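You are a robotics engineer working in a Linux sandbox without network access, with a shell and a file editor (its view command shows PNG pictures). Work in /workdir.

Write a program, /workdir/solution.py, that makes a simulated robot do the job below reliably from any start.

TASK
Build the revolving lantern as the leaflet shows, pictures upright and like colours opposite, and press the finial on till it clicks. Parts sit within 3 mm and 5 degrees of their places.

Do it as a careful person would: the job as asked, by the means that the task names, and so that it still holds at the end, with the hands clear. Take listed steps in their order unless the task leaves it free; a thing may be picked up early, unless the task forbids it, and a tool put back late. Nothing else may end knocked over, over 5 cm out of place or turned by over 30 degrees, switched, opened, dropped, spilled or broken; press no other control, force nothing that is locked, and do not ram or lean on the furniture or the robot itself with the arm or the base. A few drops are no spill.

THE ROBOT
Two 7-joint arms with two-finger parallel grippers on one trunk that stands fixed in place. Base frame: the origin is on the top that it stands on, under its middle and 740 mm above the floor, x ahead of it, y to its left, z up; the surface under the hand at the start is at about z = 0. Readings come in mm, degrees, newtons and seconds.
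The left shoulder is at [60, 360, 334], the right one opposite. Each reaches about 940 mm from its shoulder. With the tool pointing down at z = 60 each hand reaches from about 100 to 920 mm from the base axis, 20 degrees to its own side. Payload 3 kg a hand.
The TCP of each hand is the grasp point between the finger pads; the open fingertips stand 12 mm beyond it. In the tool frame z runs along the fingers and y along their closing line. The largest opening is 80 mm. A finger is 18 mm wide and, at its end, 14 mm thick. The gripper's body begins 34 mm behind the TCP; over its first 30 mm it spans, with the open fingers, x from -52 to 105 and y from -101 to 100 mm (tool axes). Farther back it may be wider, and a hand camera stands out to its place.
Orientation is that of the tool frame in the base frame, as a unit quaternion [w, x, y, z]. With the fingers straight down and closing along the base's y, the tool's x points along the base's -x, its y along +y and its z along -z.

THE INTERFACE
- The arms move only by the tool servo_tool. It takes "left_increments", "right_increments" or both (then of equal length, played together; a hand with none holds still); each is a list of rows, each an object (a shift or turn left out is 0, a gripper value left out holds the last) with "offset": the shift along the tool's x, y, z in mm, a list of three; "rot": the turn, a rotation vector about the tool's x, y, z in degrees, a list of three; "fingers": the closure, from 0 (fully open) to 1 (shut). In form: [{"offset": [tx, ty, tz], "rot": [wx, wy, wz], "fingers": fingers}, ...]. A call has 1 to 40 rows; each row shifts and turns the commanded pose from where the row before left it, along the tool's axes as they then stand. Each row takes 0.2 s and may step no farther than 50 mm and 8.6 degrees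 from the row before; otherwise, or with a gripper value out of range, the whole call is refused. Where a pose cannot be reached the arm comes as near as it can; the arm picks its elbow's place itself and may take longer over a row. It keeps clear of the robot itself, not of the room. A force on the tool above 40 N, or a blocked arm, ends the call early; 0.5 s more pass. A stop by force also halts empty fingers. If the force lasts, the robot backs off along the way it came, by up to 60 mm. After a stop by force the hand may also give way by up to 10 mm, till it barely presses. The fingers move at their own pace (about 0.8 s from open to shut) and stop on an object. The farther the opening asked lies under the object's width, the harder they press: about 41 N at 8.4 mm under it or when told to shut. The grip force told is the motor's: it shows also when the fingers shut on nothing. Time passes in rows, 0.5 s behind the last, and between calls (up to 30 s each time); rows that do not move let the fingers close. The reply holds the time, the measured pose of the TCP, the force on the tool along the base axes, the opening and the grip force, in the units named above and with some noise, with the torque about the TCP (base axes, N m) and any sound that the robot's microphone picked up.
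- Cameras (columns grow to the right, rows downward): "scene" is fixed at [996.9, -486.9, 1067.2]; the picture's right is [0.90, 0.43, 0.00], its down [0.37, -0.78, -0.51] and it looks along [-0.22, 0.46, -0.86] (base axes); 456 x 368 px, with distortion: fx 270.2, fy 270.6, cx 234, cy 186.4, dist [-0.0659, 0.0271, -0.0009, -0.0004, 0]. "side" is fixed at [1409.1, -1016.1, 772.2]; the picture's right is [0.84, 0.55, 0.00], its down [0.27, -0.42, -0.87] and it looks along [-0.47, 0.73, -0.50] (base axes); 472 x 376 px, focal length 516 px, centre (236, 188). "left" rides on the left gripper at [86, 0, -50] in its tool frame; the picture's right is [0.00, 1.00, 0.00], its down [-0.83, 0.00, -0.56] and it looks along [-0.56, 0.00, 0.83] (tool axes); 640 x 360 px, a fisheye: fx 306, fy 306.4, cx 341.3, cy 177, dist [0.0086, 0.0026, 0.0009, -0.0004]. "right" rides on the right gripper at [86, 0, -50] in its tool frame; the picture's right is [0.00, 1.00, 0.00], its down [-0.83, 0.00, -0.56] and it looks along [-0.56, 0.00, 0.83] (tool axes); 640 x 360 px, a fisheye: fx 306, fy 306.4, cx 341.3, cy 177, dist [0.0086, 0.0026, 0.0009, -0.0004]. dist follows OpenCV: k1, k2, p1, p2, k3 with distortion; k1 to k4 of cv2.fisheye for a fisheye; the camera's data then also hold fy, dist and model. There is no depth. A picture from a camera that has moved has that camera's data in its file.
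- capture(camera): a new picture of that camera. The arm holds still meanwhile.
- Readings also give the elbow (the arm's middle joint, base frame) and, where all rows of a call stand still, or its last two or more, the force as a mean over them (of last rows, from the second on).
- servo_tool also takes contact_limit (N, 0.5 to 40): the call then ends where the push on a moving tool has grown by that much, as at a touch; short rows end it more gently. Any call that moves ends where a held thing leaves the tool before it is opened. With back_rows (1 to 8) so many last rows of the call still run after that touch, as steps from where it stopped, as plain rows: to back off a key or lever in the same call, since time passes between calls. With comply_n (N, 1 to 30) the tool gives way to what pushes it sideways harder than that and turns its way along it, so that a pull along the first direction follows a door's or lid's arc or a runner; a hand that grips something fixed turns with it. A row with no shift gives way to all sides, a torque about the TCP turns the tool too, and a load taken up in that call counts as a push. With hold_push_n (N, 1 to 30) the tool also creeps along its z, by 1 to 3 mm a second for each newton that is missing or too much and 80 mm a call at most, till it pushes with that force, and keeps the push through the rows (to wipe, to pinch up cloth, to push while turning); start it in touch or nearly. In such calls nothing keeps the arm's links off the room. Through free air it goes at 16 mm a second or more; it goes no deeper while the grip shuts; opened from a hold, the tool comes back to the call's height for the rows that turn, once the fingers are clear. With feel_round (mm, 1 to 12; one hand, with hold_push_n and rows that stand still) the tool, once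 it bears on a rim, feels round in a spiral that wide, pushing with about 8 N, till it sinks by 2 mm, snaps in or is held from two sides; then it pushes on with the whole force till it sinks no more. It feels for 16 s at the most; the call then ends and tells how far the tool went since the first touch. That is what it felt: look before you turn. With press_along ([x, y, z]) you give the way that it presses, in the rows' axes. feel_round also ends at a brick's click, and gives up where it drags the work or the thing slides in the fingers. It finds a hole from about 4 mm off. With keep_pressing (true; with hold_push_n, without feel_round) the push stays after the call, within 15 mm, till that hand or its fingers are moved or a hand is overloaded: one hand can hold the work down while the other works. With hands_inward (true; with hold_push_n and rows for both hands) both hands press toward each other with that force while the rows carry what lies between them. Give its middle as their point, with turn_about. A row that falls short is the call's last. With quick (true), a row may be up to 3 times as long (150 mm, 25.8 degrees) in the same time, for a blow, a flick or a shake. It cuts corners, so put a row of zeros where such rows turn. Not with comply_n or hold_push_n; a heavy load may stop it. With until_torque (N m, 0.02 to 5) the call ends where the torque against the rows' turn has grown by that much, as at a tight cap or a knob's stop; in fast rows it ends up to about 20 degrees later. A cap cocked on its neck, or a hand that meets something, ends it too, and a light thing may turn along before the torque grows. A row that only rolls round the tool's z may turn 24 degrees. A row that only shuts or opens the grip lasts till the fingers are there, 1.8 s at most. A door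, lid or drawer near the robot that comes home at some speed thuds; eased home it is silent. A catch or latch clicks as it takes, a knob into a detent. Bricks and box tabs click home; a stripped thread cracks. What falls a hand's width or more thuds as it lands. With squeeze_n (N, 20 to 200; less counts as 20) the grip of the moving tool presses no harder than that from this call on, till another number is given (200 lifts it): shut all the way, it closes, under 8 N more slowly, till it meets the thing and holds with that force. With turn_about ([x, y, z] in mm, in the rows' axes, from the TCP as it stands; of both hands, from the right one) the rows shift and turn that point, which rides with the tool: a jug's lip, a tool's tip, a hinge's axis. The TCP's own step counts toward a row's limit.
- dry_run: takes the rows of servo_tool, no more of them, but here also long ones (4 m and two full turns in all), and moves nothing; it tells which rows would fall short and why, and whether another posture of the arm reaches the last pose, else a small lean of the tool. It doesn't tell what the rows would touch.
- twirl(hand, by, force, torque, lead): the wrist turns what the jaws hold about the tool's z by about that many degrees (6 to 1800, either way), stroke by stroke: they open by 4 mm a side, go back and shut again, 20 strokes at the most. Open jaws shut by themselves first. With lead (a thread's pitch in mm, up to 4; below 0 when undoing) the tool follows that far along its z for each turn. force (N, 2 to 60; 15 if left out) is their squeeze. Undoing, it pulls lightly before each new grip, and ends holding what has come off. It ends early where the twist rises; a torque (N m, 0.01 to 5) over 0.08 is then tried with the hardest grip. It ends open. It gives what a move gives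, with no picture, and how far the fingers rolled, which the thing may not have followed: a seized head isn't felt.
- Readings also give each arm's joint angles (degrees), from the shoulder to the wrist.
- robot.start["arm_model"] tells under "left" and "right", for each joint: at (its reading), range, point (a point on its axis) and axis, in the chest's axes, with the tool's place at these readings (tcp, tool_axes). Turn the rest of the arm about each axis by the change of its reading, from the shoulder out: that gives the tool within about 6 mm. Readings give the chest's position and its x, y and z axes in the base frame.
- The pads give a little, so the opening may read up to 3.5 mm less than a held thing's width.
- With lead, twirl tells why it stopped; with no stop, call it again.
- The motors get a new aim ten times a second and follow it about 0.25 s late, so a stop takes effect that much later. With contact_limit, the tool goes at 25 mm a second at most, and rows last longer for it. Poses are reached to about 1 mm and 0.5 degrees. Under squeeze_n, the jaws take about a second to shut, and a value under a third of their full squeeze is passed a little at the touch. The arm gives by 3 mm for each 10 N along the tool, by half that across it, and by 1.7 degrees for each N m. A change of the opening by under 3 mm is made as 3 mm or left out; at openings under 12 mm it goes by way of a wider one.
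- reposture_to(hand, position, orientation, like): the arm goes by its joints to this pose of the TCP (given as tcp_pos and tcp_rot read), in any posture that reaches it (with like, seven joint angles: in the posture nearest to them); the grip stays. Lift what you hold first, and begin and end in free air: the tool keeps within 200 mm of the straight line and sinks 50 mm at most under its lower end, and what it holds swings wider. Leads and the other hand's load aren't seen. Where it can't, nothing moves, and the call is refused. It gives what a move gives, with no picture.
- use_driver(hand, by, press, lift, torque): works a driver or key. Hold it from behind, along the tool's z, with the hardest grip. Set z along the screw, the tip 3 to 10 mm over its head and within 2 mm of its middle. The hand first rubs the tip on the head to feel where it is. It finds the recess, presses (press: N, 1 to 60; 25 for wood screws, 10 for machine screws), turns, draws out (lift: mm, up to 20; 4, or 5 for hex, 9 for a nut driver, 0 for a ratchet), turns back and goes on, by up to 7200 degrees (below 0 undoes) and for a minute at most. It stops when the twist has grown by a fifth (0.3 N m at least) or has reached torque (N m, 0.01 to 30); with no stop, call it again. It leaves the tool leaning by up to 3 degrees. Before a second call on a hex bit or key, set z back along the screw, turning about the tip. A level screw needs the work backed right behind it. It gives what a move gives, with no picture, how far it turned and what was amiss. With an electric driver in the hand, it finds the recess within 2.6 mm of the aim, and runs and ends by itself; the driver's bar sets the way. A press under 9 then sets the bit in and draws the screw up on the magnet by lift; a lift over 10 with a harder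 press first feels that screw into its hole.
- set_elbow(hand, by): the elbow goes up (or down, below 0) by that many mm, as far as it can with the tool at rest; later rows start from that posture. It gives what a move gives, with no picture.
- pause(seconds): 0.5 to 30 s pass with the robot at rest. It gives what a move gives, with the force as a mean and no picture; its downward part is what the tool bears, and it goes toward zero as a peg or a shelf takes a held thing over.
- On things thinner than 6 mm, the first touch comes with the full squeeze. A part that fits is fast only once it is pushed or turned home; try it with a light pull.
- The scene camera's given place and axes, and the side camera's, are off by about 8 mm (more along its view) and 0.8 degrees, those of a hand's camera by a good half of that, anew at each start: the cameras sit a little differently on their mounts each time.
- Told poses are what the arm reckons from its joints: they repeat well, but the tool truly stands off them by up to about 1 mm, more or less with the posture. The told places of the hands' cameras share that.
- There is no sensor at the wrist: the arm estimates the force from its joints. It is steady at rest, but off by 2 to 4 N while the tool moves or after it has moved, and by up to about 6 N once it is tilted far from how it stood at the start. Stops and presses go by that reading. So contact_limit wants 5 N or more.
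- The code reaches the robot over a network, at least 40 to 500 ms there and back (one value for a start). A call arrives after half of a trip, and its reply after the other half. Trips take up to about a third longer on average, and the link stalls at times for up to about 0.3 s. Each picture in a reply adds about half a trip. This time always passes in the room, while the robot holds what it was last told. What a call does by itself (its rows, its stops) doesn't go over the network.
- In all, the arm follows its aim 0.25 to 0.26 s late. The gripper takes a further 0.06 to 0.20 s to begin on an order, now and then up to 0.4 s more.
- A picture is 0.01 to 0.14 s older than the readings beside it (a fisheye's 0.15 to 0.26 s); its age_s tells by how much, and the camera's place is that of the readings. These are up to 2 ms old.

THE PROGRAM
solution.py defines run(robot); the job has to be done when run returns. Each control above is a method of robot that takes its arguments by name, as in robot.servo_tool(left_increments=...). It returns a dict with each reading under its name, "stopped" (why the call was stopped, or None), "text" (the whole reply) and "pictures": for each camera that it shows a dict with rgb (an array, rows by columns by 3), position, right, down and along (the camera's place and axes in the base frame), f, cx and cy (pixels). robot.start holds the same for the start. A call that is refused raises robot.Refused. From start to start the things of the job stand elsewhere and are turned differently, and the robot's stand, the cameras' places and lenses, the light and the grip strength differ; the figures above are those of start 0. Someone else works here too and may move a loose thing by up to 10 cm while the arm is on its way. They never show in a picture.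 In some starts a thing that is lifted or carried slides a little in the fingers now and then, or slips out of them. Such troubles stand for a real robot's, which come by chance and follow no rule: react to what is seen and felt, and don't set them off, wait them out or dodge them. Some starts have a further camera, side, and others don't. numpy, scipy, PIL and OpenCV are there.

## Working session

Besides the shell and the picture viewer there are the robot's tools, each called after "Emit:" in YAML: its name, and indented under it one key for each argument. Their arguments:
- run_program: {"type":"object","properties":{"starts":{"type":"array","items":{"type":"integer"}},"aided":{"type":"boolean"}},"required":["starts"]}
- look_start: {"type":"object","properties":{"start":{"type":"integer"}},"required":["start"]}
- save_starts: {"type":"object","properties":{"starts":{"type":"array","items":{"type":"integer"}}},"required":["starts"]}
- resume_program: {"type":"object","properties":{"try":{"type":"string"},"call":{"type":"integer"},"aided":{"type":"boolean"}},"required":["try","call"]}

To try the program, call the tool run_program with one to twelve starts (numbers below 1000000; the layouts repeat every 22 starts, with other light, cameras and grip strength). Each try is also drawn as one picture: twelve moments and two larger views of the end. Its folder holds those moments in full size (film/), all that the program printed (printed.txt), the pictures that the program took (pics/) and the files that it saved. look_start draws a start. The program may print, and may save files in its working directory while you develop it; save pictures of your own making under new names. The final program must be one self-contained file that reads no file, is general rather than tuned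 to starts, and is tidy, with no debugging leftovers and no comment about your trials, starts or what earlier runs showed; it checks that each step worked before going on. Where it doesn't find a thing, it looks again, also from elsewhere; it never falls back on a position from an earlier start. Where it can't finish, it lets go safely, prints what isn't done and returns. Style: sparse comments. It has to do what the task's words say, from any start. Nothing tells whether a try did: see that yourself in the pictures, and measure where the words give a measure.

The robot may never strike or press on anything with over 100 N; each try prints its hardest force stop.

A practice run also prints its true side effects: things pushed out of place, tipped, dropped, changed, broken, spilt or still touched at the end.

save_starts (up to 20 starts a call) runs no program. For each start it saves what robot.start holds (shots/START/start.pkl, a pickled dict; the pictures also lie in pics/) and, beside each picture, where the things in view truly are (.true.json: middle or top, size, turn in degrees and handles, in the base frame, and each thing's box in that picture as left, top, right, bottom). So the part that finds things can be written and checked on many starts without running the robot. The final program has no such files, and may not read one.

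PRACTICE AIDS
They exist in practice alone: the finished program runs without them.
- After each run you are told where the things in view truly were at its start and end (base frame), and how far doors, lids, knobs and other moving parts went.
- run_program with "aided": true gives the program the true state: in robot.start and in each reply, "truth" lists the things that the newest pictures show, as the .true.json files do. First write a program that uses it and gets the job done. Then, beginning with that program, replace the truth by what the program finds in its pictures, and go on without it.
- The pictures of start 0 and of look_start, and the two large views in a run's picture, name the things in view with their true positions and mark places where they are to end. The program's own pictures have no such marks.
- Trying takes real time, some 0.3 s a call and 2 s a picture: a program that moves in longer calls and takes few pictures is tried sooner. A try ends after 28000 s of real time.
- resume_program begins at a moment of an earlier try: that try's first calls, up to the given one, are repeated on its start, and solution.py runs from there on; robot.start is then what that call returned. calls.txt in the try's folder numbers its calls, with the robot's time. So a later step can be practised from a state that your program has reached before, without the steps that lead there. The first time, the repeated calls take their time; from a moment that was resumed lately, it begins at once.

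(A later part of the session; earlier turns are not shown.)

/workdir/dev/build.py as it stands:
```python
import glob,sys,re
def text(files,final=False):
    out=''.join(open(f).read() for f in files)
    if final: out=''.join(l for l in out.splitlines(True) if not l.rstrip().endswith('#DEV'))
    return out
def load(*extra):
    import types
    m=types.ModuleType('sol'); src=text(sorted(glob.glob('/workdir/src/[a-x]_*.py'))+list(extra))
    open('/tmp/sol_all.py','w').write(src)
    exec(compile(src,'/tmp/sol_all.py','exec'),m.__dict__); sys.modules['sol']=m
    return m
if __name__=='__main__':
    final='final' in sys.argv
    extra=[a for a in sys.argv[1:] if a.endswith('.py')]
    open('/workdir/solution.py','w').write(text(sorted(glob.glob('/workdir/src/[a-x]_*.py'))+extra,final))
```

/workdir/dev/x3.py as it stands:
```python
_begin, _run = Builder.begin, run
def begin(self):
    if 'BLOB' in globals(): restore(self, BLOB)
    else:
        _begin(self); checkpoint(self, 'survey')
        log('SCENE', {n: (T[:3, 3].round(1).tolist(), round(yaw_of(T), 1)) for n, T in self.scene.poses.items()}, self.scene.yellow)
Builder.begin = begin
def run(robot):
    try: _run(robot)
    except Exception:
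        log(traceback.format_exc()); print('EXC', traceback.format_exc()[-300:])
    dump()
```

```bash
cd /workdir; ls; wc -l src/*; python dev/build.py dev/hooks.py dev/x3.py; wc -l solution.py; awk 'length>120' solution.py | wc -l
```

```text
dev
pics
runs
shots
solution.py
src
start0
view
    92 src/a_geom.py
   167 src/b_arm.py
    83 src/c_parts.py
   119 src/d_view.py
   177 src/e_find.py
   148 src/f_fit.py
    82 src/f_mounts.py
   160 src/g_scene.py
   109 src/h_plan.py
   178 src/i_body.py
   386 src/j_build.py
   192 src/k_planner.py
   148 src/l_rescue.py
   268 src/m_builder.py
    13 src/n_run.py
  2322 total
2387 solution.py
52
```

```bash
cd /workdir; cat src/a_geom.py src/b_arm.py src/c_parts.py src/d_view.py
```

```text
"""Builds the revolving lantern with two arms and their hand cameras (mm, degrees, base frame)."""
import itertools
from collections import namedtuple

import cv2
import numpy as np
from scipy.linalg import block_diag
from scipy.optimize import least_squares
from scipy.spatial.transform import Rotation

HANDS = ('right', 'left')
OTHER = {'right': 'left', 'left': 'right'}
UP = np.array([0., 0., 1.])


class Failed(Exception):
    """A step could not be done."""


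class Refusal(Failed):
    """The robot would not make a move."""


class NoWay(Failed):
    """No clear way leads to a pose."""


class Lost(Failed):
    """A thing was searched for in vain."""


class Missing(Failed):
    """A thing is not where it should be."""

    def __init__(self, name, how='is not where it was'):
        super().__init__(f'the {kind_of(name)} {how}')
        self.name = name


# ---------------------------------------------------------------- poses

def pose(x=0., y=0., z=0., yaw=0., pitch=0., roll=0.):
    T = np.eye(4)
    T[:3, :3] = Rotation.from_euler('ZYX', [yaw, pitch, roll], degrees=True).as_matrix()
    T[:3, 3] = x, y, z
    return T


def twist(d):
    T = np.eye(4)
    T[:3, :3] = Rotation.from_rotvec(d[3:], degrees=True).as_matrix()
    T[:3, 3] = d[:3]
    return T


def moved(T, shift):
    T = np.array(T)
    T[..., :3, 3] += shift
    return T


def apply(T, points):
    return np.asarray(points, float) @ T[:3, :3].T + T[:3, 3]


def inv(T):
    return np.linalg.inv(T)


def unit(v):
    return v / (np.linalg.norm(v, axis=-1, keepdims=True) + 1e-12)


def dot(a, b):
    return (a * b).sum(-1)


def yaw_of(T):
    return np.degrees(np.arctan2(T[1, 0], T[0, 0]))


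def lean_of(T):
    return np.degrees(np.arccos(np.clip(T[2, 2], -1, 1)))


def rotvec(R):
    return Rotation.from_matrix(R).as_rotvec(degrees=True)


def tool_pose(point, heading, tilt=0., spin=0.):
    """Fingers leaning by tilt toward heading; with no spin the camera rides on the upper side."""
    return pose(*point, heading, 180 - tilt) @ pose(yaw=180 + spin)


# ---------------------------------------------------------------- arm model

LINKS = ((0, 0, 0), (0, 0, -90), (0, 316, 90), (82.5, 0, 90), (-82.5, 384, -90), (0, 0, 90), (88, 0, 90))
TOOL_LENGTH = 207.
STRAIGHT_ELBOW = np.arctan2(82.5, 316) + np.arctan2(82.5, 384)


class Arm:
    def __init__(self, hand, chest):
        self.hand = hand
        s = self.side = 1 if hand == 'right' else -1
        self.shoulder = np.array(chest, float) + [60, -360 * s, 0]
        self.signs = np.array([s, 1, s, -1, s, -1, s])
        self.zero = np.array([0, 0, 0, 0, 0, 180, 0])
        self.low = np.radians([-156, -92, -156, -166, -156, 10, -45 * s - 154])
        self.high = np.radians([156, 92, 156, -35, 156, 200, -45 * s + 154])
        # Balls (x, y, z, radius) that cover the links, by the frame that they ride on.
        self.link_balls = {
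            2: [(0, 0, -190, 75), (0, 0, -100, 75), (40, 0, -20, 85)],
            3: [(0, 0, 45, 75), (0, 0, -45, 75), (-70, 50, 0, 78)],
            4: [(0, 0, -275, 64), (0, 0, -228, 64), (0, 60 * s, -185, 44), (0, 80 * s, -150, 37),
                (0, 85 * s, -120, 36), (0, 85 * s, -90, 37), (0, 85 * s, -55, 44), (0, 82 * s, 0, 57),
                (0, 38 * s, 0, 57), (0, -6 * s, 0, 57)],
            7: [(0, 0, -228, 54), (0, 0, -190, 54)]}
        body = [(x, y, -46, 15) for x in (-11, 11) for y in np.linspace(-90, 90, 13)]
        body += [(0, y, -70, 27) for y in np.linspace(-79, 79, 9)]
        body += [(0, y, -90, 28) for y in np.linspace(-77, 77, 7)]
        body += [(x, y, -62, 18) for x in (-16, 16) for y in (-30, -10, 10, 30)]
        body += [(-42, y, z, 14) for y in (-8, 8) for z in (-53, -71)]
        body += [(x, y, z, 15) for x in (85, 100) for y in (-7, 7) for z in (-58, -73)]
        body += [(40, 0, -88, 20), (62, 0, -80, 20), (0, 0, -128, 50), (0, 0, -155, 50),
                 (0, -68 * s, -134, 33), (0, 65 * s, -120, 18), (0, 90 * s, -120, 18)]
        self.body_balls = np.array(body, float)

    def from_readings(self, angles):
        return np.radians(self.zero + self.signs * np.array(angles, float))

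    def to_readings(self, q):
        return ((np.degrees(q) - self.zero) * self.signs).tolist()

    def frames(self, q):
        q = np.atleast_2d(q)
        T, out = moved(np.eye(4), self.shoulder), []
        for (a, d, alpha), angle in zip(LINKS, q.T):
            turn = np.tile(np.eye(4), (len(q), 1, 1))
            turn[:, 0, 0] = turn[:, 1, 1] = np.cos(angle)
            turn[:, 1, 0] = np.sin(angle)
            turn[:, 0, 1] = -turn[:, 1, 0]
            turn[:, 2, 3] = d
            T = T @ pose(a, roll=alpha) @ turn
            out.append(T)
        return np.stack(out + [T @ pose(z=TOOL_LENGTH, yaw=180)], 1)

    def allows(self, q):
        return ((q > self.low) & (q < self.high)).all(-1)

    def may_reach(self, T):
        flange = T[:, :3, 3] - TOOL_LENGTH * T[:, :3, 2] - self.shoulder
        along = dot(flange, T[:, :3, 2])
        return np.hypot(np.sqrt(np.abs(dot(flange, flange) - along**2)) - 88, along) < 718

    def solve(self, T, swivel):
        """Joints for tool poses T with the elbow swung sideways by swivel; nan where out of reach."""
        upper, fore = np.hypot(316, 82.5), np.hypot(384, 82.5)
        axis = T[:, :3, 2]
        flange = T[:, :3, 3] - TOOL_LENGTH * axis - self.shoulder
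        forearm = unit(flange) - .5 * UP
        swivel = np.radians(swivel)[:, None]
        for _ in range(12):
            wrist = flange - 88 * unit(forearm - dot(forearm, axis)[:, None] * axis)
            d = np.linalg.norm(wrist, axis=1, keepdims=True)
            u = wrist / d
            across = unit(np.cross(UP, u))
            v = np.cos(swivel) * np.cross(u, across) + np.sin(swivel) * across
            rise = np.arccos(np.clip((upper**2 + d**2 - fore**2) / (2 * upper * d), -1, 1)) + np.arctan2(82.5, 316)
            fall = np.arccos(np.clip((fore**2 + d**2 - upper**2) / (2 * fore * d), -1, 1)) + np.arctan2(82.5, 384)
            forearm = np.cos(fall) * u - np.sin(fall) * v
        z3, x3 = np.cos(rise) * u + np.sin(rise) * v, np.sin(rise) * u - np.cos(rise) * v
        back = np.where(dot(z3[:, :2], u[:, :2]) < 0, -1, 1)
        q = np.zeros((len(T), 7))
        q[:, 0] = np.arctan2(back * z3[:, 1], back * z3[:, 0])
        q[:, 1] = back * np.arccos(z3[:, 2])
        local = np.einsum('nji,nj->ni', self.frames(q)[:, 2, :3, :3], x3)
        q[:, 2] = np.arctan2(local[:, 1], local[:, 0])
        q[:, 3] = -(rise + fall)[:, 0]
        R = self.frames(q)[:, 3, :3, :3].transpose(0, 2, 1) @ T[:, :3, :3]
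        q[:, 4] = np.arctan2(-R[:, 2, 2], R[:, 0, 2])
        q[:, 5] = np.arccos(np.clip(-R[:, 1, 2], -1, 1))
        middle = (self.low[6] + self.high[6]) / 2
        q[:, 6] = (np.arctan2(R[:, 1, 1], -R[:, 1, 0]) - middle + np.pi) % (2 * np.pi) - np.pi + middle
        miss = np.linalg.norm(self.frames(q)[:, 7, :3, 3] - T[:, :3, 3], axis=1)
        q[(miss > .5) | ~self.allows(q)] = np.nan
        return q

    def follow(self, q, T, steps):
        """Joints after a straight servo move from q to the tool poses T; nan where it falls short."""
        lost = np.isnan(q[:, 0])
        q = np.where(lost[:, None], (self.low + self.high) / 2, q)
        for left in list(range(steps, 0, -1)) + [1]:
            F = self.frames(q)
            axes, tcp = F[:, :7, :3, 2], F[:, 7, :3, 3]
            J = np.concatenate([np.cross(axes, tcp[:, None] - F[:, :7, :3, 3]) / 300, axes], 2)
            turn = np.radians(rotvec(T[:, :3, :3] @ F[:, 7, :3, :3].transpose(0, 2, 1)))
            error = np.hstack([(T[:, :3, 3] - tcp) / 300, turn])[..., None] / left
            q = q + (J @ np.linalg.solve(J.transpose(0, 2, 1) @ J + 1e-5 * np.eye(6), error))[..., 0]
            lost |= ~self.allows(q)
        q[lost | (np.abs(error).max((1, 2)) > .02)] = np.nan
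        return q

    def hand_balls(self, gap):
        rows = [(x, 7, z, 6.5) for x in (-3, 3) for z in (5.5, -3)] + [(0, 11, -14, 10), (0, 15, -26, 11)]
        fingers = [(x, s * (gap / 2 + y), z, r) for x, y, z, r in rows for s in (-1, 1)]
        return np.vstack([fingers, self.body_balls])

    def balls(self, q, tool_balls=None):
        F = self.frames(q)
        parts = list(self.link_balls.items()) + ([] if tool_balls is None else [(7, tool_balls)])
        return np.concatenate([placed_balls(F[:, i], np.array(b, float)) for i, b in parts], 1)


def placed_balls(T, balls):
    centres = balls[:, :3] @ T[:, :3, :3].transpose(0, 2, 1) + T[:, None, :3, 3]
    return np.concatenate([centres, np.broadcast_to(balls[:, 3:], centres.shape[:2] + (1,))], 2)


Solid = namedtuple('Solid', 'form pose half paint')


def clearances(solids, balls, cap=60.):
    """Gap between each ball (x, y, z, radius) and the nearest solid."""
    flat = np.ascontiguousarray(balls.reshape(-1, 4).T, np.float32)
    best = np.full(flat.shape[1], cap, np.float32)
    low, high = (flat[:3] - flat[3]).min(1, initial=1e6) - cap, (flat[:3] + flat[3]).max(1, initial=-1e6) + cap
    for s in solids:
        R, origin = s.pose[:3, :3].astype(np.float32), s.pose[:3, 3:].astype(np.float32)
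        extent = np.abs(R) @ s.half
        if (origin[:, 0] + extent < low).any() or (origin[:, 0] - extent > high).any():
            continue
        d = np.abs(R.T @ (flat[:3] - origin)) - s.half[:, None].astype(np.float32)
        near = np.flatnonzero(np.maximum(np.maximum(d[0], d[1]), d[2]) - flat[3] < best)
        r = 0 if s.form == 'box' else s.half[0]
        x, y, z = d[0, near] + r, d[1, near] + r, d[2, near]
        side = np.hypot(np.maximum(x, 0), np.maximum(y, 0)) + np.minimum(np.maximum(x, y), 0) - r
        full = np.hypot(np.maximum(side, 0), np.maximum(z, 0)) + np.minimum(np.maximum(side, z), 0)
        if s.form == 'ball':
            full = np.sqrt(x * x + y * y + (z + r)**2) - r
        best[near] = np.minimum(best[near], full - flat[3, near])
    return best.reshape(balls.shape[:-1])


def cast(solids, eye, rays):
    """Distance along each ray to each solid; inf where it misses."""
    out = np.full((len(solids), len(rays)), np.inf)
    for row, s in zip(out, solids):
        o, d = (eye - s.pose[:3, 3]) @ s.pose[:3, :3], rays @ s.pose[:3, :3] + 1e-12
        enter, leave = ((-np.sign(d) * s.half - o) / d).max(1), ((np.sign(d) * s.half - o) / d).min(1)
        if s.form != 'box':
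            n = 2 if s.form == 'rod' else 3
            a, b = dot(d[:, :n], d[:, :n]), d[:, :n] @ o[:n]
            root = b * b - a * (o[:n] @ o[:n] - s.half[0]**2)
            half = np.sign(root) * np.sqrt(np.abs(root))
            enter, leave = np.maximum(enter, (-b - half) / a), np.minimum(leave, (-b + half) / a)
        hit = (enter < leave) & (enter > 0)
        row[hit] = enter[hit]
    return out


# ---------------------------------------------------------------- parts

def box(hx, hy, z0, z1, x=0., y=0., paint=None):
    return Solid('box', pose(x, y, (z0 + z1) / 2), np.array([hx, hy, (z1 - z0) / 2]), paint)


def rod(r, z0, z1, paint=None):
    return box(r, r, z0, z1, paint=paint)._replace(form='rod')


def ball(r, z, paint=None):
    return box(r, r, z - r, z + r, paint=paint)._replace(form='ball')


def slope(x0, z0, x1, z1, half_width, paint=None):
    T = pose((x0 + x1) / 2, 0, (z0 + z1) / 2, pitch=np.degrees(np.arctan2(x1 - x0, z1 - z0)))
    return Solid('box', T, np.array([2, half_width, np.hypot(x1 - x0, z1 - z0) / 2]), paint)


CORNERS = ((53, 53), (-53, 53), (-53, -53), (53, -53))
POST_SLOTS = (-40, 0, 40, 80)
PANEL_SLOTS = (-55.5, -18.5, 18.5, 55.5)

# A part has its origin in the middle of its lowest face; the outlines of painted solids are looked for.
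SHAPES = {
    'base': [box(70, 70, 0, 18, paint='lacquer'), rod(24.5, 18, 21.8, 'lacquer'), rod(24.5, 21.8, 22, 'gold')]
    + [box(4.5, 4.5, 18, 18.05, x, y, 'dark') for x, y in CORNERS],
    'light': [rod(20, 0, 16.5), rod(20, 16.5, 18, 'ivory'), rod(3.3, 18, 18.05, 'dark')],
    'spindle': [rod(3, 0, 81, 'wood'), rod(7, 12, 27, 'wood')],
    'drum': [rod(34, 0, 54), rod(33, 54, 54.1, 'fan'), rod(7, 54, 72, 'red')],
    'post': [box(4, 4, 5, 127, paint='wood'), box(3, 3, 1, 131, paint='vague'), box(2, 2, 0, 132, paint='wood'),
             box(7.8, 7.8, 11, 121, paint='wood')],
    'panel': [box(48, 2, 0, 109, paint='print'), box(48, 2, 108.9, 109.05, paint='red')],
    'frame': [box(70, 16.85, 0, 12, 0, s, 'lacquer') for s in (-53.15, 53.15)]
    + [box(16.85, 70, 0, 12, s, 0, 'lacquer') for s in (-53.15, 53.15)]
    + [box(4.8, 4.8, 12, 12.05, x, y, 'dark') for x, y in CORNERS],
    'roof': [box(35, 35, 0, 10), box(63, 63, 10, 12.8, paint='green'), box(50, 50, 12, 19, paint='vague'),
             box(31, 31, 19, 29, paint='vague'), box(15, 15, 29, 37, paint='vague'),
             box(13, 13, 35.5, 53, paint='maroon'), rod(2.9, 53, 59, 'gold'), rod(2.9, 59, 61, 'vague')],
    'finial': [ball(9.9, 9.95, 'wood'), ball(6.6, 21.3, 'wood'), ball(3, 26, 'wood'), rod(9.3, 0, 3.4, 'wood'),
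               rod(10.2, 2.4, 10, 'wood')],
    'post stand': [box(100, 30, 0, 18, paint='wood')],
    'panel stand': [box(45, 75, 0, 26, paint='wood')],
    'unknown': [box(260, 1200, 0, 270, 700)],
    'leaflet': [slope(95, 1, -55, 264, 210, 'paper'), box(96, 210, 0, 4, paint='paper')]
    + [box(80 - .357 * z, 3, z, z + 52, -14 - .214 * z, y) for z in range(0, 209, 52) for y in (-126, 126)],
}
# Flat marks that are looked for as well.
MARKS = {'panel': [mark for y in (-2, 2) for s in (-1, 1) for mark in (
             box(0, 0, 5.2, 103.8, 40.7 * s, y, 'line'), box(40.7, 0, *[54.5 + 49.3 * s] * 2, 0, y, 'line'))],
         'roof': [mark for a in (-13, 13) for b in (-6.1, 0, 6.1) for mark in (
             box(.05, 1.2, 39.1, 49.1, a, b, 'slit'), box(1.2, .05, 39.1, 49.1, b, a, 'slit'))],
         'finial': [rod(3.2, -.05, 0, 'black')]}
LOOKS = {kind: shape + MARKS.get(kind, []) for kind, shape in SHAPES.items()}
# A wooden part that has fallen may lie on wood.
STRAY = {kind: [s._replace(paint='timber') if s.paint == 'wood' else s for s in shape] for kind, shape in LOOKS.items()}


def kind_of(name):
    return name.split('#')[0]


def middle_of(kind):
    return UP * SHAPES[kind][0].pose[2, 3]


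def footing(kind, T):
    """The level frame in the middle of a part that is pitched over."""
    return pose(*apply(T, middle_of(kind)), np.degrees(np.arctan2(-T[0, 1], T[1, 1])))


def upended(kind, T):
    return T @ pose(*2 * middle_of(kind), roll=180)


def placed(T, solids):
    return [s._replace(pose=T @ s.pose) for s in solids]


def solids_of(name, T):
    return placed(T, SHAPES[kind_of(name)])


# ---------------------------------------------------------------- pictures

def ramp(x, start, end):
    return np.clip((x - start) / (end - start), 0, 1)


def likeness(paint, rgb):
    """How well colours, given relative to the table's grey, match a paint (0 to 1)."""
    r, g, b = np.moveaxis(np.maximum(rgb, .05), -1, 0)
    warm, blue, bright = np.log(r / g), np.log(b / g), np.maximum(r, g)
    if paint in ('red', 'lacquer'):
        return ramp(warm, .4, .75) * ramp(blue, -.35, -.2) * ramp(bright, .3, .45)
    if paint == 'maroon':
        return ramp(warm, .14, .32) * ramp(blue, -.25, -.14)
    if paint == 'slit':
        return ramp(warm, .36, .18)
    if paint == 'green':
        return ramp(warm, -.15, -.35)
    if paint in ('wood', 'timber', 'gold', 'fan'):
        return ramp(blue, -.1, -.22) * ramp(warm, 0, .08) * ramp(warm, .8, .55)
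    if paint == 'cream':
        return ramp(bright, 1.15, 1.4) * ramp(blue, -.02, -.06) * ramp(warm, .2, .1)
    if paint == 'ivory':
        return ramp(blue, -.04, -.09) * ramp(warm, .18, .11) * ramp(bright, .5, .7)
    if paint == 'colour':
        return ramp(np.hypot(warm, blue), .2, .3)
    if paint == 'white':
        return ramp(np.minimum(g, b), .85, 1.3)
    if paint == 'dark':
        return ramp(bright, .95, .65)
    if paint == 'black':
        return ramp(bright, .6, .35)
    if paint == 'pink':
        return ramp(warm, .2, .3) * ramp(warm, .75, .6) * ramp(blue, -.16, .06) * ramp(bright, .55, .75)
    if paint == 'yellow':
        return ramp(blue, -.48, -.62) * ramp(warm, .6, .45) * ramp(warm, -.15, -.05) * ramp(bright, .55, .75)
    if paint == 'print':
        return np.maximum(ramp(warm, .25, .4), ramp(blue, -.5, -.65))
    return ramp(np.hypot(warm, blue), .2, .1) * ramp(bright, .5, .7)


CAMERA = pose(86, 0, -50, pitch=-34)


def finger_boxes(gap):
    return [s for y in (-1, 1) for s in (box(9.5, 8, -8, 13, 0, y * (gap / 2 + 7.5)),
                                         box(11, 14, -36, -8, 0, y * (gap / 2 + 15)))]


class View:
    """A picture from a hand's fisheye camera."""

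    def __init__(self, picture, hand, tool, gap):
        self.hand, self.tool, self.rgb = hand, tool, picture['rgb']
        self.told = np.eye(4)
        self.told[:3, :3] = Rotation.from_matrix(
            np.array([picture['right'], picture['down'], picture['along']], float).T).as_matrix()
        # The place told with the picture wanders against that of the tool, so it is not used.
        self.told[:3, 3] = (tool @ CAMERA)[:3, 3]
        self.pose, self.slack = self.told, 0.
        self.focal = np.array([picture['f'], picture.get('fy', picture['f'])])
        self.centre = np.array([picture['cx'], picture['cy']])
        self.lens = np.r_[picture['dist'][3::-1], 1]
        self.size = np.array(self.rgb.shape[1::-1])
        self.fingers = placed(tool, finger_boxes(gap))
        self.image = None

    @property
    def eye(self):
        return self.pose[:3, 3]

    def project(self, points):
        X = (points - self.eye) @ self.pose[:3, :3]
        r = np.hypot(X[..., 0], X[..., 1]) + 1e-9
        angle = np.minimum(np.arctan2(r, X[..., 2]), 1.5)
        return X[..., :2] * (angle * np.polyval(self.lens, angle**2) / r)[..., None] * self.focal + self.centre

    def local_rays(self, pixels):
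        x = (pixels - self.centre) / self.focal
        angle = radius = np.linalg.norm(x, axis=-1) + 1e-9
        for _ in range(4):
            angle = radius / np.polyval(self.lens, angle**2)
        return np.concatenate([x * (np.sin(angle) / radius)[..., None], np.cos(angle)[..., None]], -1)

    def rays(self, pixels):
        return self.local_rays(pixels) @ self.pose[:3, :3].T

    def shows(self, pixels, margin=3):
        inside = ((pixels > margin) & (pixels < self.size - 1 - margin)).all(-1)
        return inside & (np.linalg.norm((pixels - self.centre) / self.focal, axis=-1) < 1.04)

    def sees(self, points, solids=(), slack=3.):
        distance = np.linalg.norm(points - self.eye, axis=1)
        first = cast(self.fingers + list(solids), self.eye, unit(points - self.eye)).min(0)
        return self.shows(self.project(points)) & (first > distance - slack)

    def read(self, image, pixels):
        pixels = pixels.astype(np.float32)
        return cv2.remap(image, pixels[..., 0], pixels[..., 1], cv2.INTER_LINEAR, borderMode=cv2.BORDER_REPLICATE)

    def colours(self, points):
        return self.read(self.image, self.project(points)[None])[0]

    def balance(self, grey):
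        """Scales the colours by the table's grey, or by the one given if too little of the table shows."""
        table = grid(np.arange(660, 930, 10), np.arange(-550, 450, 10), [0])
        pixels = self.project(table)
        seen = self.read(self.rgb, pixels[None])[0][self.sees(table)].astype(float)
        seen = seen[np.ptp(seen, axis=1) < .2 * seen.max(1)]
        if len(seen) > 150:
            grey = np.median(seen, 0)
        self.image = cv2.GaussianBlur((self.rgb / grey).astype(np.float32), (0, 0), .6)
        return grey


def grid(*axes):
    return np.array(list(itertools.product(*axes)), float)
```

```bash
cd /workdir; cat src/e_find.py src/f_fit.py src/f_mounts.py
```

```text
# ---------------------------------------------------------------- finding parts

def spots(paint, weight, z, points):
    return [(paint, z, x, y, weight / len(points)) for x, y in points]


def circle(r, n=12, x=0.):
    a = np.arange(n) * 2 * np.pi / n
    return np.c_[x + r * np.cos(a), r * np.sin(a)]


def outline(hx, hy, n=5):
    t = np.linspace(-.85, .85, n)
    return np.vstack([grid(t * hx, (-hy, hy)), grid((-hx, hx), t * hy)])


# Turns to try, and the colours expected (weight over 0) or not (under 0) around a part on the table.
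PROBES = {
    'base': (range(0, 90, 5), spots('red', .5, 18, outline(63, 63)) + spots('red', .5, 18, outline(30, 30, 3))
             + spots('red', -.7, 18, outline(82, 82))),
    'frame': (range(0, 90, 5), spots('red', .5, 24, outline(62, 62)) + spots('red', .5, 24, outline(43, 43))
              + spots('red', -.6, 24, outline(82, 82)) + spots('red', -.6, 24, outline(15, 15, 2))),
    'roof': (range(0, 90, 5), spots('green', .7, 12, outline(57, 57)) + spots('red', .3, 54, circle(7, 6))
             + spots('green', -.7, 12, outline(71, 71))),
    'light': ([0], spots('cream', 1, 18, np.vstack([circle(9), circle(16)])) + spots('cream', -1, 18, circle(27))),
    'drum': ([0], spots('fan', .7, 54, circle(24, 17)) + spots('red', .5, 72, circle(3, 4))
             + spots('fan', -.5, 54, circle(41, 17))),
    'finial': (range(0, 360, 15), spots('wood', .5, 10, circle(7, 8)) + spots('wood', .5, 6, circle(3.5, 6, 13))
               + spots('wood', -.8, 10, circle(28, 16, 4)) + spots('wood', -.4, 10, circle(15, 8)[2:7])
               + spots('red', -1, 10, circle(16, 8, 4)) + spots('green', -1, 10, circle(16, 8, 4))),
    'post stand': (range(0, 360, 3), spots('wood', .7, 18, outline(94, 24, 7))
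                   + spots('wood', .3, 120, grid(POST_SLOTS, [0])) + spots('wood', -.7, 18, outline(110, 40, 7))),
    'panel stand': (range(0, 180, 4), spots('print', .4, 110, grid((-40, -20, 0, 20, 40), PANEL_SLOTS))
                    + spots('print', .6, 54, grid((-40, -20, 0, 20, 40), PANEL_SLOTS))
                    + spots('print', -.7, 110, outline(60, 68)) + spots('red', -.5, 18, outline(30, 36))),
    'leaflet': (np.arange(-21, 21.1, 1.5), [p for inset, weight in ((6, .5), (-6, -.5)) for p in
                spots('white', weight, 2, grid([96 - inset], np.linspace(-200, 200, 21)))
                + spots('white', weight, 2, grid(range(-10, 91, 10), (inset - 210, 210 - inset)))]),
}


TINTS = {'light': 'cream', 'spindle': 'wood', 'drum': 'fan', 'post': 'wood', 'panel': 'pink', 'frame': 'red',
         'roof': 'green', 'finial': 'wood'}


class Maps:
    """Several views laid over each other on level planes."""
    CELL, MARGIN = 2, 130

    def __init__(self, views, solids, x_range=(440, 960), y_range=(-720, 1000)):
        self.views, self.solids, self.layers = views, solids, {}
        self.xs, self.ys = (np.arange(*r, self.CELL, dtype=np.float32) for r in (x_range, y_range))
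        self.depths, self.proofs, self.plain = [], [], []
        for v in views:
            pixels = np.stack(np.meshgrid(*(np.arange(0, n + 4, 4.) for n in v.size)), -1)
            rays = v.rays(pixels)
            hits = cast(v.fingers + solids, v.eye, rays.reshape(-1, 3)).reshape(-1, *pixels.shape[:2])
            depth = hits.min(0)
            wooden, broad = np.array([(s.paint == 'wood', s.half[0] > 20) for s in v.fingers + solids]).T[:, hits.argmin(0)]
            self.depths.append(np.where(v.shows(pixels), np.minimum(depth, 650), 0).astype(np.float32))
            ahead = v.eye[0] - v.eye[2] * rays[..., 0] / np.minimum(rays[..., 2], -.01)
            proof = np.where(np.isfinite(depth), .35 + np.where(wooden, np.where(broad, .35, -.35), 0), (ahead > 480) & (ahead < 930))
            self.proofs.append(cv2.erode(proof.astype(np.float32), None))
            # Before a wooden stand, a wooden part shows by its edges alone.
            relief = cv2.morphologyEx(v.image[..., 1], cv2.MORPH_GRADIENT, np.ones((7, 7))) / (v.image[..., 1] + .1)
            self.plain.append(v.read(np.float32(wooden & broad), np.indices(v.size).T / 4) * ramp(relief, .25, .1))

    def plane(self, z):
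        """For each view, where it shows the cells at a height, and how much it counts there."""
        points = np.stack(np.meshgrid(self.xs, self.ys, [z]), -1)[:, :, 0]
        for v, depth in zip(self.views, self.depths):
            pixels, distance = v.project(points).astype(np.float32), np.linalg.norm(points - v.eye, axis=-1)
            weight = (v.read(depth, pixels / 4) > distance - 5) * np.minimum(300 / distance, 1)
            yield pixels, weight.astype(np.float32)

    def layer(self, paint, z):
        if (paint, z) not in self.layers:
            total = weights = 0
            for v, (pixels, weight) in zip(self.views, self.plane(z)):
                like = v.read(likeness(paint, v.image).astype(np.float32), pixels)
                total, weights = total + like * weight, weights + weight
            self.layers[paint, z] = np.pad(cv2.GaussianBlur(total / (weights + .1), (0, 0), .8), self.MARGIN)
        return self.layers[paint, z]

    def clutter(self):
        """Low blocks wherever something coloured shows beside the known things."""
        layer = self.layer('colour', 10)[self.MARGIN:-self.MARGIN, self.MARGIN:-self.MARGIN]
        rows, columns = np.nonzero(cv2.erode(layer, np.ones((3, 3))) > .6)
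        points = np.c_[self.xs[columns], self.ys[rows], np.full((len(rows), 2), [10, 0])]
        cells = np.unique(np.rint(points[clearances(self.solids, points) > 9, :2] / 16), axis=0) * 16
        return [box(10, 10, 0, 10, x, y) for x, y in cells]

    def find(self, kind, count=1, floor=0, apart=40):
        """The best places for a part that stands upright at a height, as (score, pose)."""
        yaws, probes = PROBES[kind]
        best = np.full((len(self.ys), len(self.xs)), -9, np.float32)
        turn = np.zeros_like(best)
        for yaw in yaws:
            score, R = np.zeros_like(best), pose(yaw=yaw)[:2, :2]
            for paint, z, x, y, weight in probes:
                i, j = np.rint(R @ [x, y] / self.CELL).astype(int) + self.MARGIN
                score = cv2.scaleAdd(self.layer(paint, floor + z)[j:j + len(self.ys), i:i + len(self.xs)], weight, score)
            turn[score > best] = yaw
            best = np.maximum(best, score)
        found = []
        for _ in range(count):
            j, i = np.unravel_index(best.argmax(), best.shape)
            found.append((float(best[j, i]), pose(self.xs[i], self.ys[j], floor, turn[j, i])))
            best[np.hypot(self.xs - self.xs[i], self.ys[:, None] - self.ys[j]) < apart] = -9
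        return found

    def find_panels(self, tint):
        """Poses of panels that would show as the largest patches of a tint."""
        corners = np.array([(-48, 0, 0), (48, 0, 0), (48, 109, 0), (-48, 109, 0)], float)
        for v in self.views:
            mask = cv2.morphologyEx(np.uint8(likeness(tint, v.image) > .5), cv2.MORPH_CLOSE, np.ones((7, 7)))
            for patch in sorted(cv2.findContours(mask, cv2.RETR_EXTERNAL, cv2.CHAIN_APPROX_NONE)[0], key=cv2.contourArea)[-2:]:
                rays = v.local_rays(patch[:, 0])
                hull = cv2.convexHull(np.float32(rays[:, :2] / rays[:, 2:]))
                quad = next(q for slack in np.geomspace(.005, 9, 60) if len(q := cv2.approxPolyDP(hull, slack, True)) < 5)
                for turn in range(2 * (len(quad) == 4 and cv2.contourArea(patch) > 600)):
                    _, turns, shifts, _ = cv2.solvePnPGeneric(corners, np.roll(quad, turn, 0), np.eye(3), None,
                                                              flags=cv2.SOLVEPNP_IPPE)
                    for r, t in zip(turns, shifts):
                        yield v.pose @ twist(np.r_[t[:, 0], np.degrees(r[:, 0])]) @ pose(roll=-90)

    def unexplained(self, paint, heights):
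        """How surely each cell (x, y, z) holds a paint; it proves most where the bare table should show."""
        likes = [np.float32(likeness(paint, v.image) * (1 - plain * (paint == 'wood'))) for v, plain in zip(self.views, self.plain)]
        space = []
        for z in heights:
            total = weights = 0
            for v, like, proof, (pixels, weight) in zip(self.views, likes, self.proofs, self.plane(z)):
                like = v.read(like, pixels)
                weight = weight * (1 - like * (1 - v.read(proof, pixels / 4)))
                total, weights = total + like * weight, weights + weight
            space.append((total / (weights + .6 + z / 200)).T**2)
        return np.pad(np.stack(space, -1), 1)

    def find_fallen(self, kind, tint, count=16):
        """The best poses for a part at any slant, as (score, pose): random ones are bred to fill its paint."""
        space, middle = self.unexplained(tint, range(0, 190, self.CELL)), middle_of(kind)
        corner, random = np.array([self.xs[0], self.ys[0], 0]) - self.CELL, np.random.default_rng(0)
        cells = np.argwhere(space > .02)
        space[tuple(cells.T)] *= clearances(self.solids, np.c_[corner + self.CELL * cells, np.ones(len(cells))], 2) > 0
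        points = middle + random.uniform(-85, 85, (200000, 3))
        tinted = [s for s in SHAPES[kind] if s.paint not in (None, 'red', 'maroon', 'gold')]
        gaps = clearances(tinted, np.c_[points, np.zeros(len(points))])
        inside = random.permutation(points[np.argsort(gaps)[:max(40, (gaps < 0).sum())]])
        probes = np.vstack([inside[:40], points[(gaps > 7) & (gaps < 10)][:40]]) - middle

        def scores(R, t):
            at = np.rint((probes @ R.as_matrix().transpose(0, 2, 1) + t[:, None] - corner) / self.CELL).astype(int)
            return space[tuple(np.clip(at, 0, np.array(space.shape) - 1).T)].T @ np.repeat([1, -.8], 40) / 40

        if not space.any():
            return []
        odds = space[tuple(cells.T)].astype(float)**2 + 1e-9
        t = corner + self.CELL * random.choice(cells, 200 * 300, p=odds / odds.sum()).astype(float)
        R = Rotation.from_quat(random.normal(size=(len(t), 4)))
        best = np.argsort(-np.concatenate([scores(R[k], t[k]) for k in np.split(np.arange(len(t)), 20)]))[:200]
        R, t = R[best], t[best]
        for spread in np.geomspace(8, .7, 16):
            each, jitter = np.repeat(np.arange(len(t)), 30), random.normal(0, spread, (len(t) * 30, 6))
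            jitter[::30] = 0
            R, t = Rotation.from_rotvec(1.3 * jitter[:, 3:], degrees=True) * R[each], t[each] + jitter[:, :3]
            values = scores(R, t).reshape(-1, 30)
            best = 30 * np.arange(len(values)) + values.argmax(1)
            R, t = R[best], t[best]
        found = []
        for k in np.argsort(-values.max(1)):
            T = twist(np.r_[t[k], R[k].as_rotvec(degrees=True)]) @ moved(np.eye(4), -middle)
            if all(np.abs(apply(T - other, [middle, 2 * middle])).max() > 7 for _, other in found):
                found.append((values[k].max(), T))
        return found[:count]


# ---------------------------------------------------------------- fitting outlines

GLOSSY = ('lacquer', 'maroon', 'slit')


def edges(solid, eye, step):
    """Points and directions along the lines that can form a solid's outline from the eye."""
    half, e, lines = solid.half, apply(inv(solid.pose), eye), []

    def line(middle, axis):
        n = int(np.sqrt(24 * half[axis] / step))
        t = (np.arange(n)[:, None] + .5) / max(n, 1) * 2 - 1
        lines.append((middle + t * half * np.eye(3)[axis], np.tile(np.eye(3)[axis], (n, 1))))

    def ring(middle, u, v, r):
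        n = int(np.clip(12 * np.sqrt(r / step), 12, 90))
        c, s = circle(1, n).T[:, :, None]
        lines.append((middle + r * (c * u + s * v), c * v - s * u))

    if solid.paint == 'line':
        line(np.zeros(3), half.argmax())
    elif solid.form == 'box':
        for axis, a, b in itertools.product(range(3), (-1, 1), (-1, 1)):
            corner = np.insert([a, b], axis, 0) * half
            if (corner * (e - corner) > 0).sum() in (1, 1 + (solid.paint in GLOSSY)):
                line(corner, axis)
    elif solid.form == 'rod':
        for z in (-half[2], half[2]):
            ring(z * UP, *np.eye(3)[:2], half[0])
        spread = np.arccos(min(1, half[0] / np.hypot(*e[:2])))
        for a in np.arctan2(e[1], e[0]) + np.array([-spread, spread]):
            line(half * [np.cos(a), np.sin(a), 0], 2)
    else:
        u, k = unit(np.cross(e, [.3, .5, .8])), half[0]**2 / (e @ e)
        ring(k * e, u, np.cross(unit(e), u), half[0] * np.sqrt(1 - k))
    points, directions = (np.vstack(x) for x in zip(*lines or [(np.zeros((0, 3)),) * 2]))
    return apply(solid.pose, points), directions @ solid.pose[:3, :3].T


def paints_hit(solids, eye, rays):
    """Distances to the solids, and the paint that each ray meets; glossy ones do not show at a grazing angle."""
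    hits = cast(solids, eye, rays)
    first = np.where(np.isfinite(hits.min(0)), hits.argmin(0), -1)
    seen = np.array([s.paint or '' for s in solids] + [''])[first]
    for i in set(first[np.isin(seen, GLOSSY)]):
        s, at = solids[i], np.flatnonzero(first == i)
        face = (np.abs(apply(inv(s.pose), eye + rays[at] * hits[i, at, None])) - s.half).argmax(1)
        seen[at[(np.abs(dot(rays[at], s.pose[:3, :3].T[face])) < .36) & (s.form == 'box')]] = ''
    return hits, seen


def visible_outline(view, own, others):
    """Where a part's paints should end in a view: points, pixels, outward normals and paints."""
    step = max(1., np.linalg.norm(own[0].pose[:3, 3] - view.eye) / 100)
    unclear = (None, 'vague') if step < 1.3 else (None, 'vague', 'slit')
    pieces = [edges(s, view.eye, step) + (s.paint,) for s in own if s.paint not in unclear]
    points, directions = (np.vstack([p[i] for p in pieces]) for i in (0, 1))
    paints = np.concatenate([[p[2]] * len(p[0]) for p in pieces])
    pixels = view.project(points)
    normals = unit(view.project(points + .1 * directions) - pixels) @ [[0, 1], [-1, 0]]
    keep = view.shows(pixels, 6)
    points, pixels, normals, paints = points[keep], pixels[keep], normals[keep], paints[keep]
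    distance, sides = np.linalg.norm(points - view.eye, axis=1), []
    for side in (-1, 1):
        rays = view.rays(pixels + side * 1.2 * normals)
        hits, seen = paints_hit(own + view.fingers + others, view.eye, rays)
        sides.append((seen, hits.min(0) - distance, hits[len(own):].min(0) - distance))
    seen, depths, other_depths = np.array([s[0] for s in sides]), *np.array([s[1:] for s in sides]).swapaxes(0, 1)
    in_a, in_b = seen == paints
    inner, outer = np.where(in_a, depths, depths[::-1])
    keep = (in_a != in_b) & (np.abs(inner) < 12) & (outer > -6) & (seen != 'vague').all(0)
    keep |= (paints == 'line') & (np.abs(depths) < 3).all(0) & (np.abs(np.minimum(depths, 9).sum(0)) < 1)
    keep &= other_depths.min(0) > -4
    return points[keep], pixels[keep], (normals * np.where(in_a, 1, -1)[:, None])[keep], paints[keep]


def trace(view, pixels, normals, paints, reach):
    """How far outward from the pixels each paint ends, or a dark line runs, in the picture, and how surely."""
    steps = np.arange(-reach - 2, reach + 2.1, .5)
    lines = pixels[:, None] + steps[:, None] * normals[:, None]
    sideways = normals[:, None] @ [[0, 1], [-1, 0]]
    colours = np.mean([view.read(view.image, lines + k * sideways) for k in (-1, 0, 1)], 0)
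    steep = np.linalg.norm(colours[:, 2:] - colours[:, :-2], axis=2)[:, 2:-2]
    green = colours[paints == 'line', :, 1]
    steep[paints == 'line'] = np.maximum(np.minimum(green[:, :-6], green[:, 6:]) - green[:, 3:-3], 0)
    before, peak, after = steep[:, :-2], steep[:, 1:-1], steep[:, 2:]
    gate = np.ones_like(peak)
    for paint in set(paints) - {'line'}:
        like = likeness(paint, colours[paints == paint])
        gate[paints == paint] = like[:, :-8] * (1 - {'paper': 0, 'timber': .55}.get(paint, .9) * like[:, 8:])
    sure = gate * ramp(peak, .01, .08) * ((peak >= before) & (peak > after))
    best = (sure * np.sqrt(peak) * np.exp(-.7 * (steps[4:-4] / reach)**2)).argmax(1)
    at = np.arange(len(pixels)), best
    between = (before[at] - after[at]) / np.minimum(before[at] - 2 * peak[at] + after[at], -1e-6) / 4
    return steps[4:-4][best] + np.clip(between, -.25, .25), sure[at]


def leverage(T, points, gradients):
    """Change of the residuals with a small twist of the frame T."""
    g = gradients @ T[:3, :3]
    return np.hstack([g, np.radians(np.cross(apply(inv(T), points), g))])


def outline_terms(view, own, others, reach):
    points, pixels, normals, paints = visible_outline(view, own, others)
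    if not len(points):
        return points, points, *np.zeros((3, 0))
    gradients = np.stack([dot(view.project(points + .1 * e) - pixels, normals) * 10 for e in np.eye(3)], 1)
    # From close by, the shapes are less exact than the pixels.
    grain = np.maximum(1, .4 * np.linalg.norm(gradients, axis=1))
    offsets, sure = trace(view, pixels, normals, paints, round(reach * np.median(grain)))
    return points, gradients / grain[:, None], offsets / grain, sure, paints != 'line'


def robust_solve(J, offsets, sure, prior, stiffness, reach):
    """The step that explains the offsets best; outliers count less and less."""
    x = np.zeros(J.shape[1])
    for scale in np.geomspace(reach, max(.5, reach / 5), 8):
        w = sure / (1 + ((offsets - J @ x) / scale)**2)**2
        x = np.linalg.solve(J.T * w @ J + np.diag(stiffness), J.T * w @ offsets - stiffness * prior)
    return x


def fit(views, shape, T, spread, others, pivot=None, reaches=(8, 4, 2)):
    """The pose of a part that matches its outline in the views, and the share of it that is found there.

    spread tells how far the part may be off T, as shifts and turns in the frame pivot."""
    pivot = T if pivot is None else pivot
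    # Beside the pose, each view has a shift of its own, and a width by which the paints spill over their edges.
    stiffness = np.maximum(np.r_[spread, np.ravel([[v.slack] * 3 + [.4] for v in views])], 1e-3)**-2
    total = np.zeros(len(stiffness))
    for reach in reaches:
        frame, own = pivot @ twist(total[:6]), total[6:].reshape(-1, 4)
        terms = [outline_terms(v, placed(moved(frame @ inv(pivot) @ T, shift), shape), others, reach)
                 for v, shift in zip(views, own[:, :3])]
        points, gradients, offsets, sure, spills = (np.concatenate(x) for x in zip(*terms))
        if len(points) < 6:
            return T, 0.
        counts = [len(t[0]) for t in terms]
        weights = np.minimum(1, 80 / np.repeat(counts, counts))
        J = np.c_[leverage(frame, points, gradients), block_diag(*[np.c_[t[1], t[4]] for t in terms])]
        offsets = offsets - spills * np.repeat(own[:, 3], counts)
        step = robust_solve(J, offsets, sure * weights, total, stiffness, reach)
        total += step
    share = weights @ (np.minimum(1, 2 * sure) * (np.abs(offsets - J @ step) < 1)) / max(weights.sum(), 20)
    return pivot @ twist(total[:6]) @ inv(pivot) @ T, float(share)


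# ---------------------------------------------------------------- the cameras' mounts

# Points and directions of the lines where the dark pads meet the white fingers, with the hand wide open.
PAD_EDGES = np.array([[(9, -49, 3.5), (9, 49, 3.5), (0, -49, -4.8), (0, 49, -4.8)], [UP, UP, (1, 0, 0), (1, 0, 0)]])


def ray_miss(p1, r1, p2, r2):
    """How far two rays pass each other (about in pixels), and how far along each they do."""
    n = np.cross(r1, r2)
    square, apart = dot(n, n) + 1e-12, p2 - p1
    d1, d2 = dot(np.cross(apart, r2), n) / square, dot(np.cross(apart, r1), n) / square
    return 300 * dot(apart, n) / np.sqrt(square) / np.hypot(d1, d2), d1, d2


def shared_features(views, slack):
    """For each feature that two views show: their indices, and its ray in each camera's frame."""
    sift, features = cv2.SIFT_create(contrastThreshold=.015, enable_precise_upscale=True), []
    for v in views:
        points, marks = sift.detectAndCompute(cv2.cvtColor(v.rgb, cv2.COLOR_RGB2GRAY), None)
        small = np.array([p.size < 8 for p in points])
        features.append((v.local_rays(np.array([p.pt for p in points])[small]),
                         np.sqrt(marks / marks.sum(1, keepdims=True))[small]))
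    poses, pairs = np.array([v.pose for v in views]), []
    for i, j in itertools.combinations(range(len(views)), 2):
        (a, marks_a), (b, marks_b) = features[i], features[j]
        unlike = np.sqrt(np.maximum(0, 2 - 2 * marks_a @ marks_b.T))
        m, n = np.nonzero(unlike < .6)
        miss, d1, d2 = ray_miss(poses[i, :3, 3], a[m] @ poses[i, :3, :3].T, poses[j, :3, 3], b[n] @ poses[j, :3, :3].T)
        off = (np.abs(miss) > slack) | (np.minimum(d1, d2) < 120)
        unlike[m[off], n[off]] = 2
        best, (first, second) = unlike.argmin(1), np.partition(unlike, 1, 1)[:, :2].T
        sure = (first < .45) & (first < .75 * second) & (unlike.argmin(0)[best] == np.arange(len(a)))
        pairs += [(i, j, *a[k], *b[best[k]]) for k in np.flatnonzero(sure)]
    pairs = np.array(pairs)
    return (*pairs[:, :2].T.astype(int), pairs[:, 2:5], pairs[:, 5:8])


def pad_rays(views):
    """Rays to the pads' edges, in the frame of one hand's camera."""
    view, (middles, directions) = views[0], PAD_EDGES
    points = middles[:, None] + np.linspace(-5, 5, 7)[:, None] * directions[:, None]
    brightness = np.log(np.median([v.image.mean(2) for v in views], 0) + .05)

    def pixels(p):
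        return view.project(apply(view.tool, p))

    shifts = grid(*[np.arange(-5, 5.1, .5)] * 3)[:, None]
    inside, outside = (view.read(brightness, pixels(points.reshape(-1, 3) * [1, k, 1] + shifts)) for k in (.985, 1.015))
    points = points + shifts[np.minimum(outside - inside, .7).sum(1).argmax()]
    normals = unit(pixels(points + .1 * directions[:, None]) - pixels(points)) @ [[0, 1], [-1, 0]]
    normals *= np.sign(dot(normals, pixels(points * [1, 1.01, 1]) - pixels(points)))[..., None]
    offsets = [np.median([trace(v, p, n, np.full(7, 'dark'), 3)[0] for v in views]) for p, n in zip(pixels(points), normals)]
    return view.local_rays(pixels(points[:, 3]) + normals[:, 3] * np.c_[offsets])


def calibrate(views, slack, pad_weight):
    """How each camera really sits on its hand, from the features that the views share and from its own fingers."""
    i, j, rays_i, rays_j = shared_features(views, slack)
    told, hands = np.array([v.told for v in views]), [HANDS.index(v.hand) for v in views]
    own = [[v for v in views if v.hand == hand] for hand in HANDS]
    pads = [pad_rays(vs) for vs in own]
    # The unknowns: the two mounts, the error of each view, and a shift of each arm as a whole.
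    spread = np.array([[5, 5, 9, .5, .5, .5]] * 2 + [[.3, .3, .3, .04, .04, .04]] * len(views) + [[.8] * 6])

    def misses(x):
        d = x.reshape(-1, 6) * spread
        cameras = [inv(vs[0].tool) @ vs[0].told @ twist(mount) for vs, mount in zip(own, d)]
        at_pads = [ray_miss(T[:3, 3], rays @ T[:3, :3].T, *PAD_EDGES)[0] for T, rays in zip(cameras, pads)]
        shifts, d = d[-1].reshape(2, 3)[hands], d[hands] + d[2:-1]
        eyes = told[:, :3, 3] + (told[:, :3, :3] @ d[:, :3, None])[..., 0] + shifts
        R = told[:, :3, :3] @ Rotation.from_rotvec(d[:, 3:], degrees=True).as_matrix()
        a, b = np.einsum('nab,nb->na', R[i], rays_i), np.einsum('nab,nb->na', R[j], rays_j)
        return np.r_[np.ravel(at_pads), ray_miss(eyes[i], a, eyes[j], b)[0]]

    x, weights = np.zeros(spread.size), np.r_[np.full(8, pad_weight), np.full(len(i), 6.)]
    for reach in (20, 5, 2.5):
        now = misses(x)
        J = np.array([misses(x + .01 * e) - now for e in np.eye(len(x))]).T / .01
        x += robust_solve(J, -now, weights, x, np.ones(len(x)), reach)
    return {hand: twist(d) for hand, d in zip(HANDS, x.reshape(-1, 6) * spread)}
```

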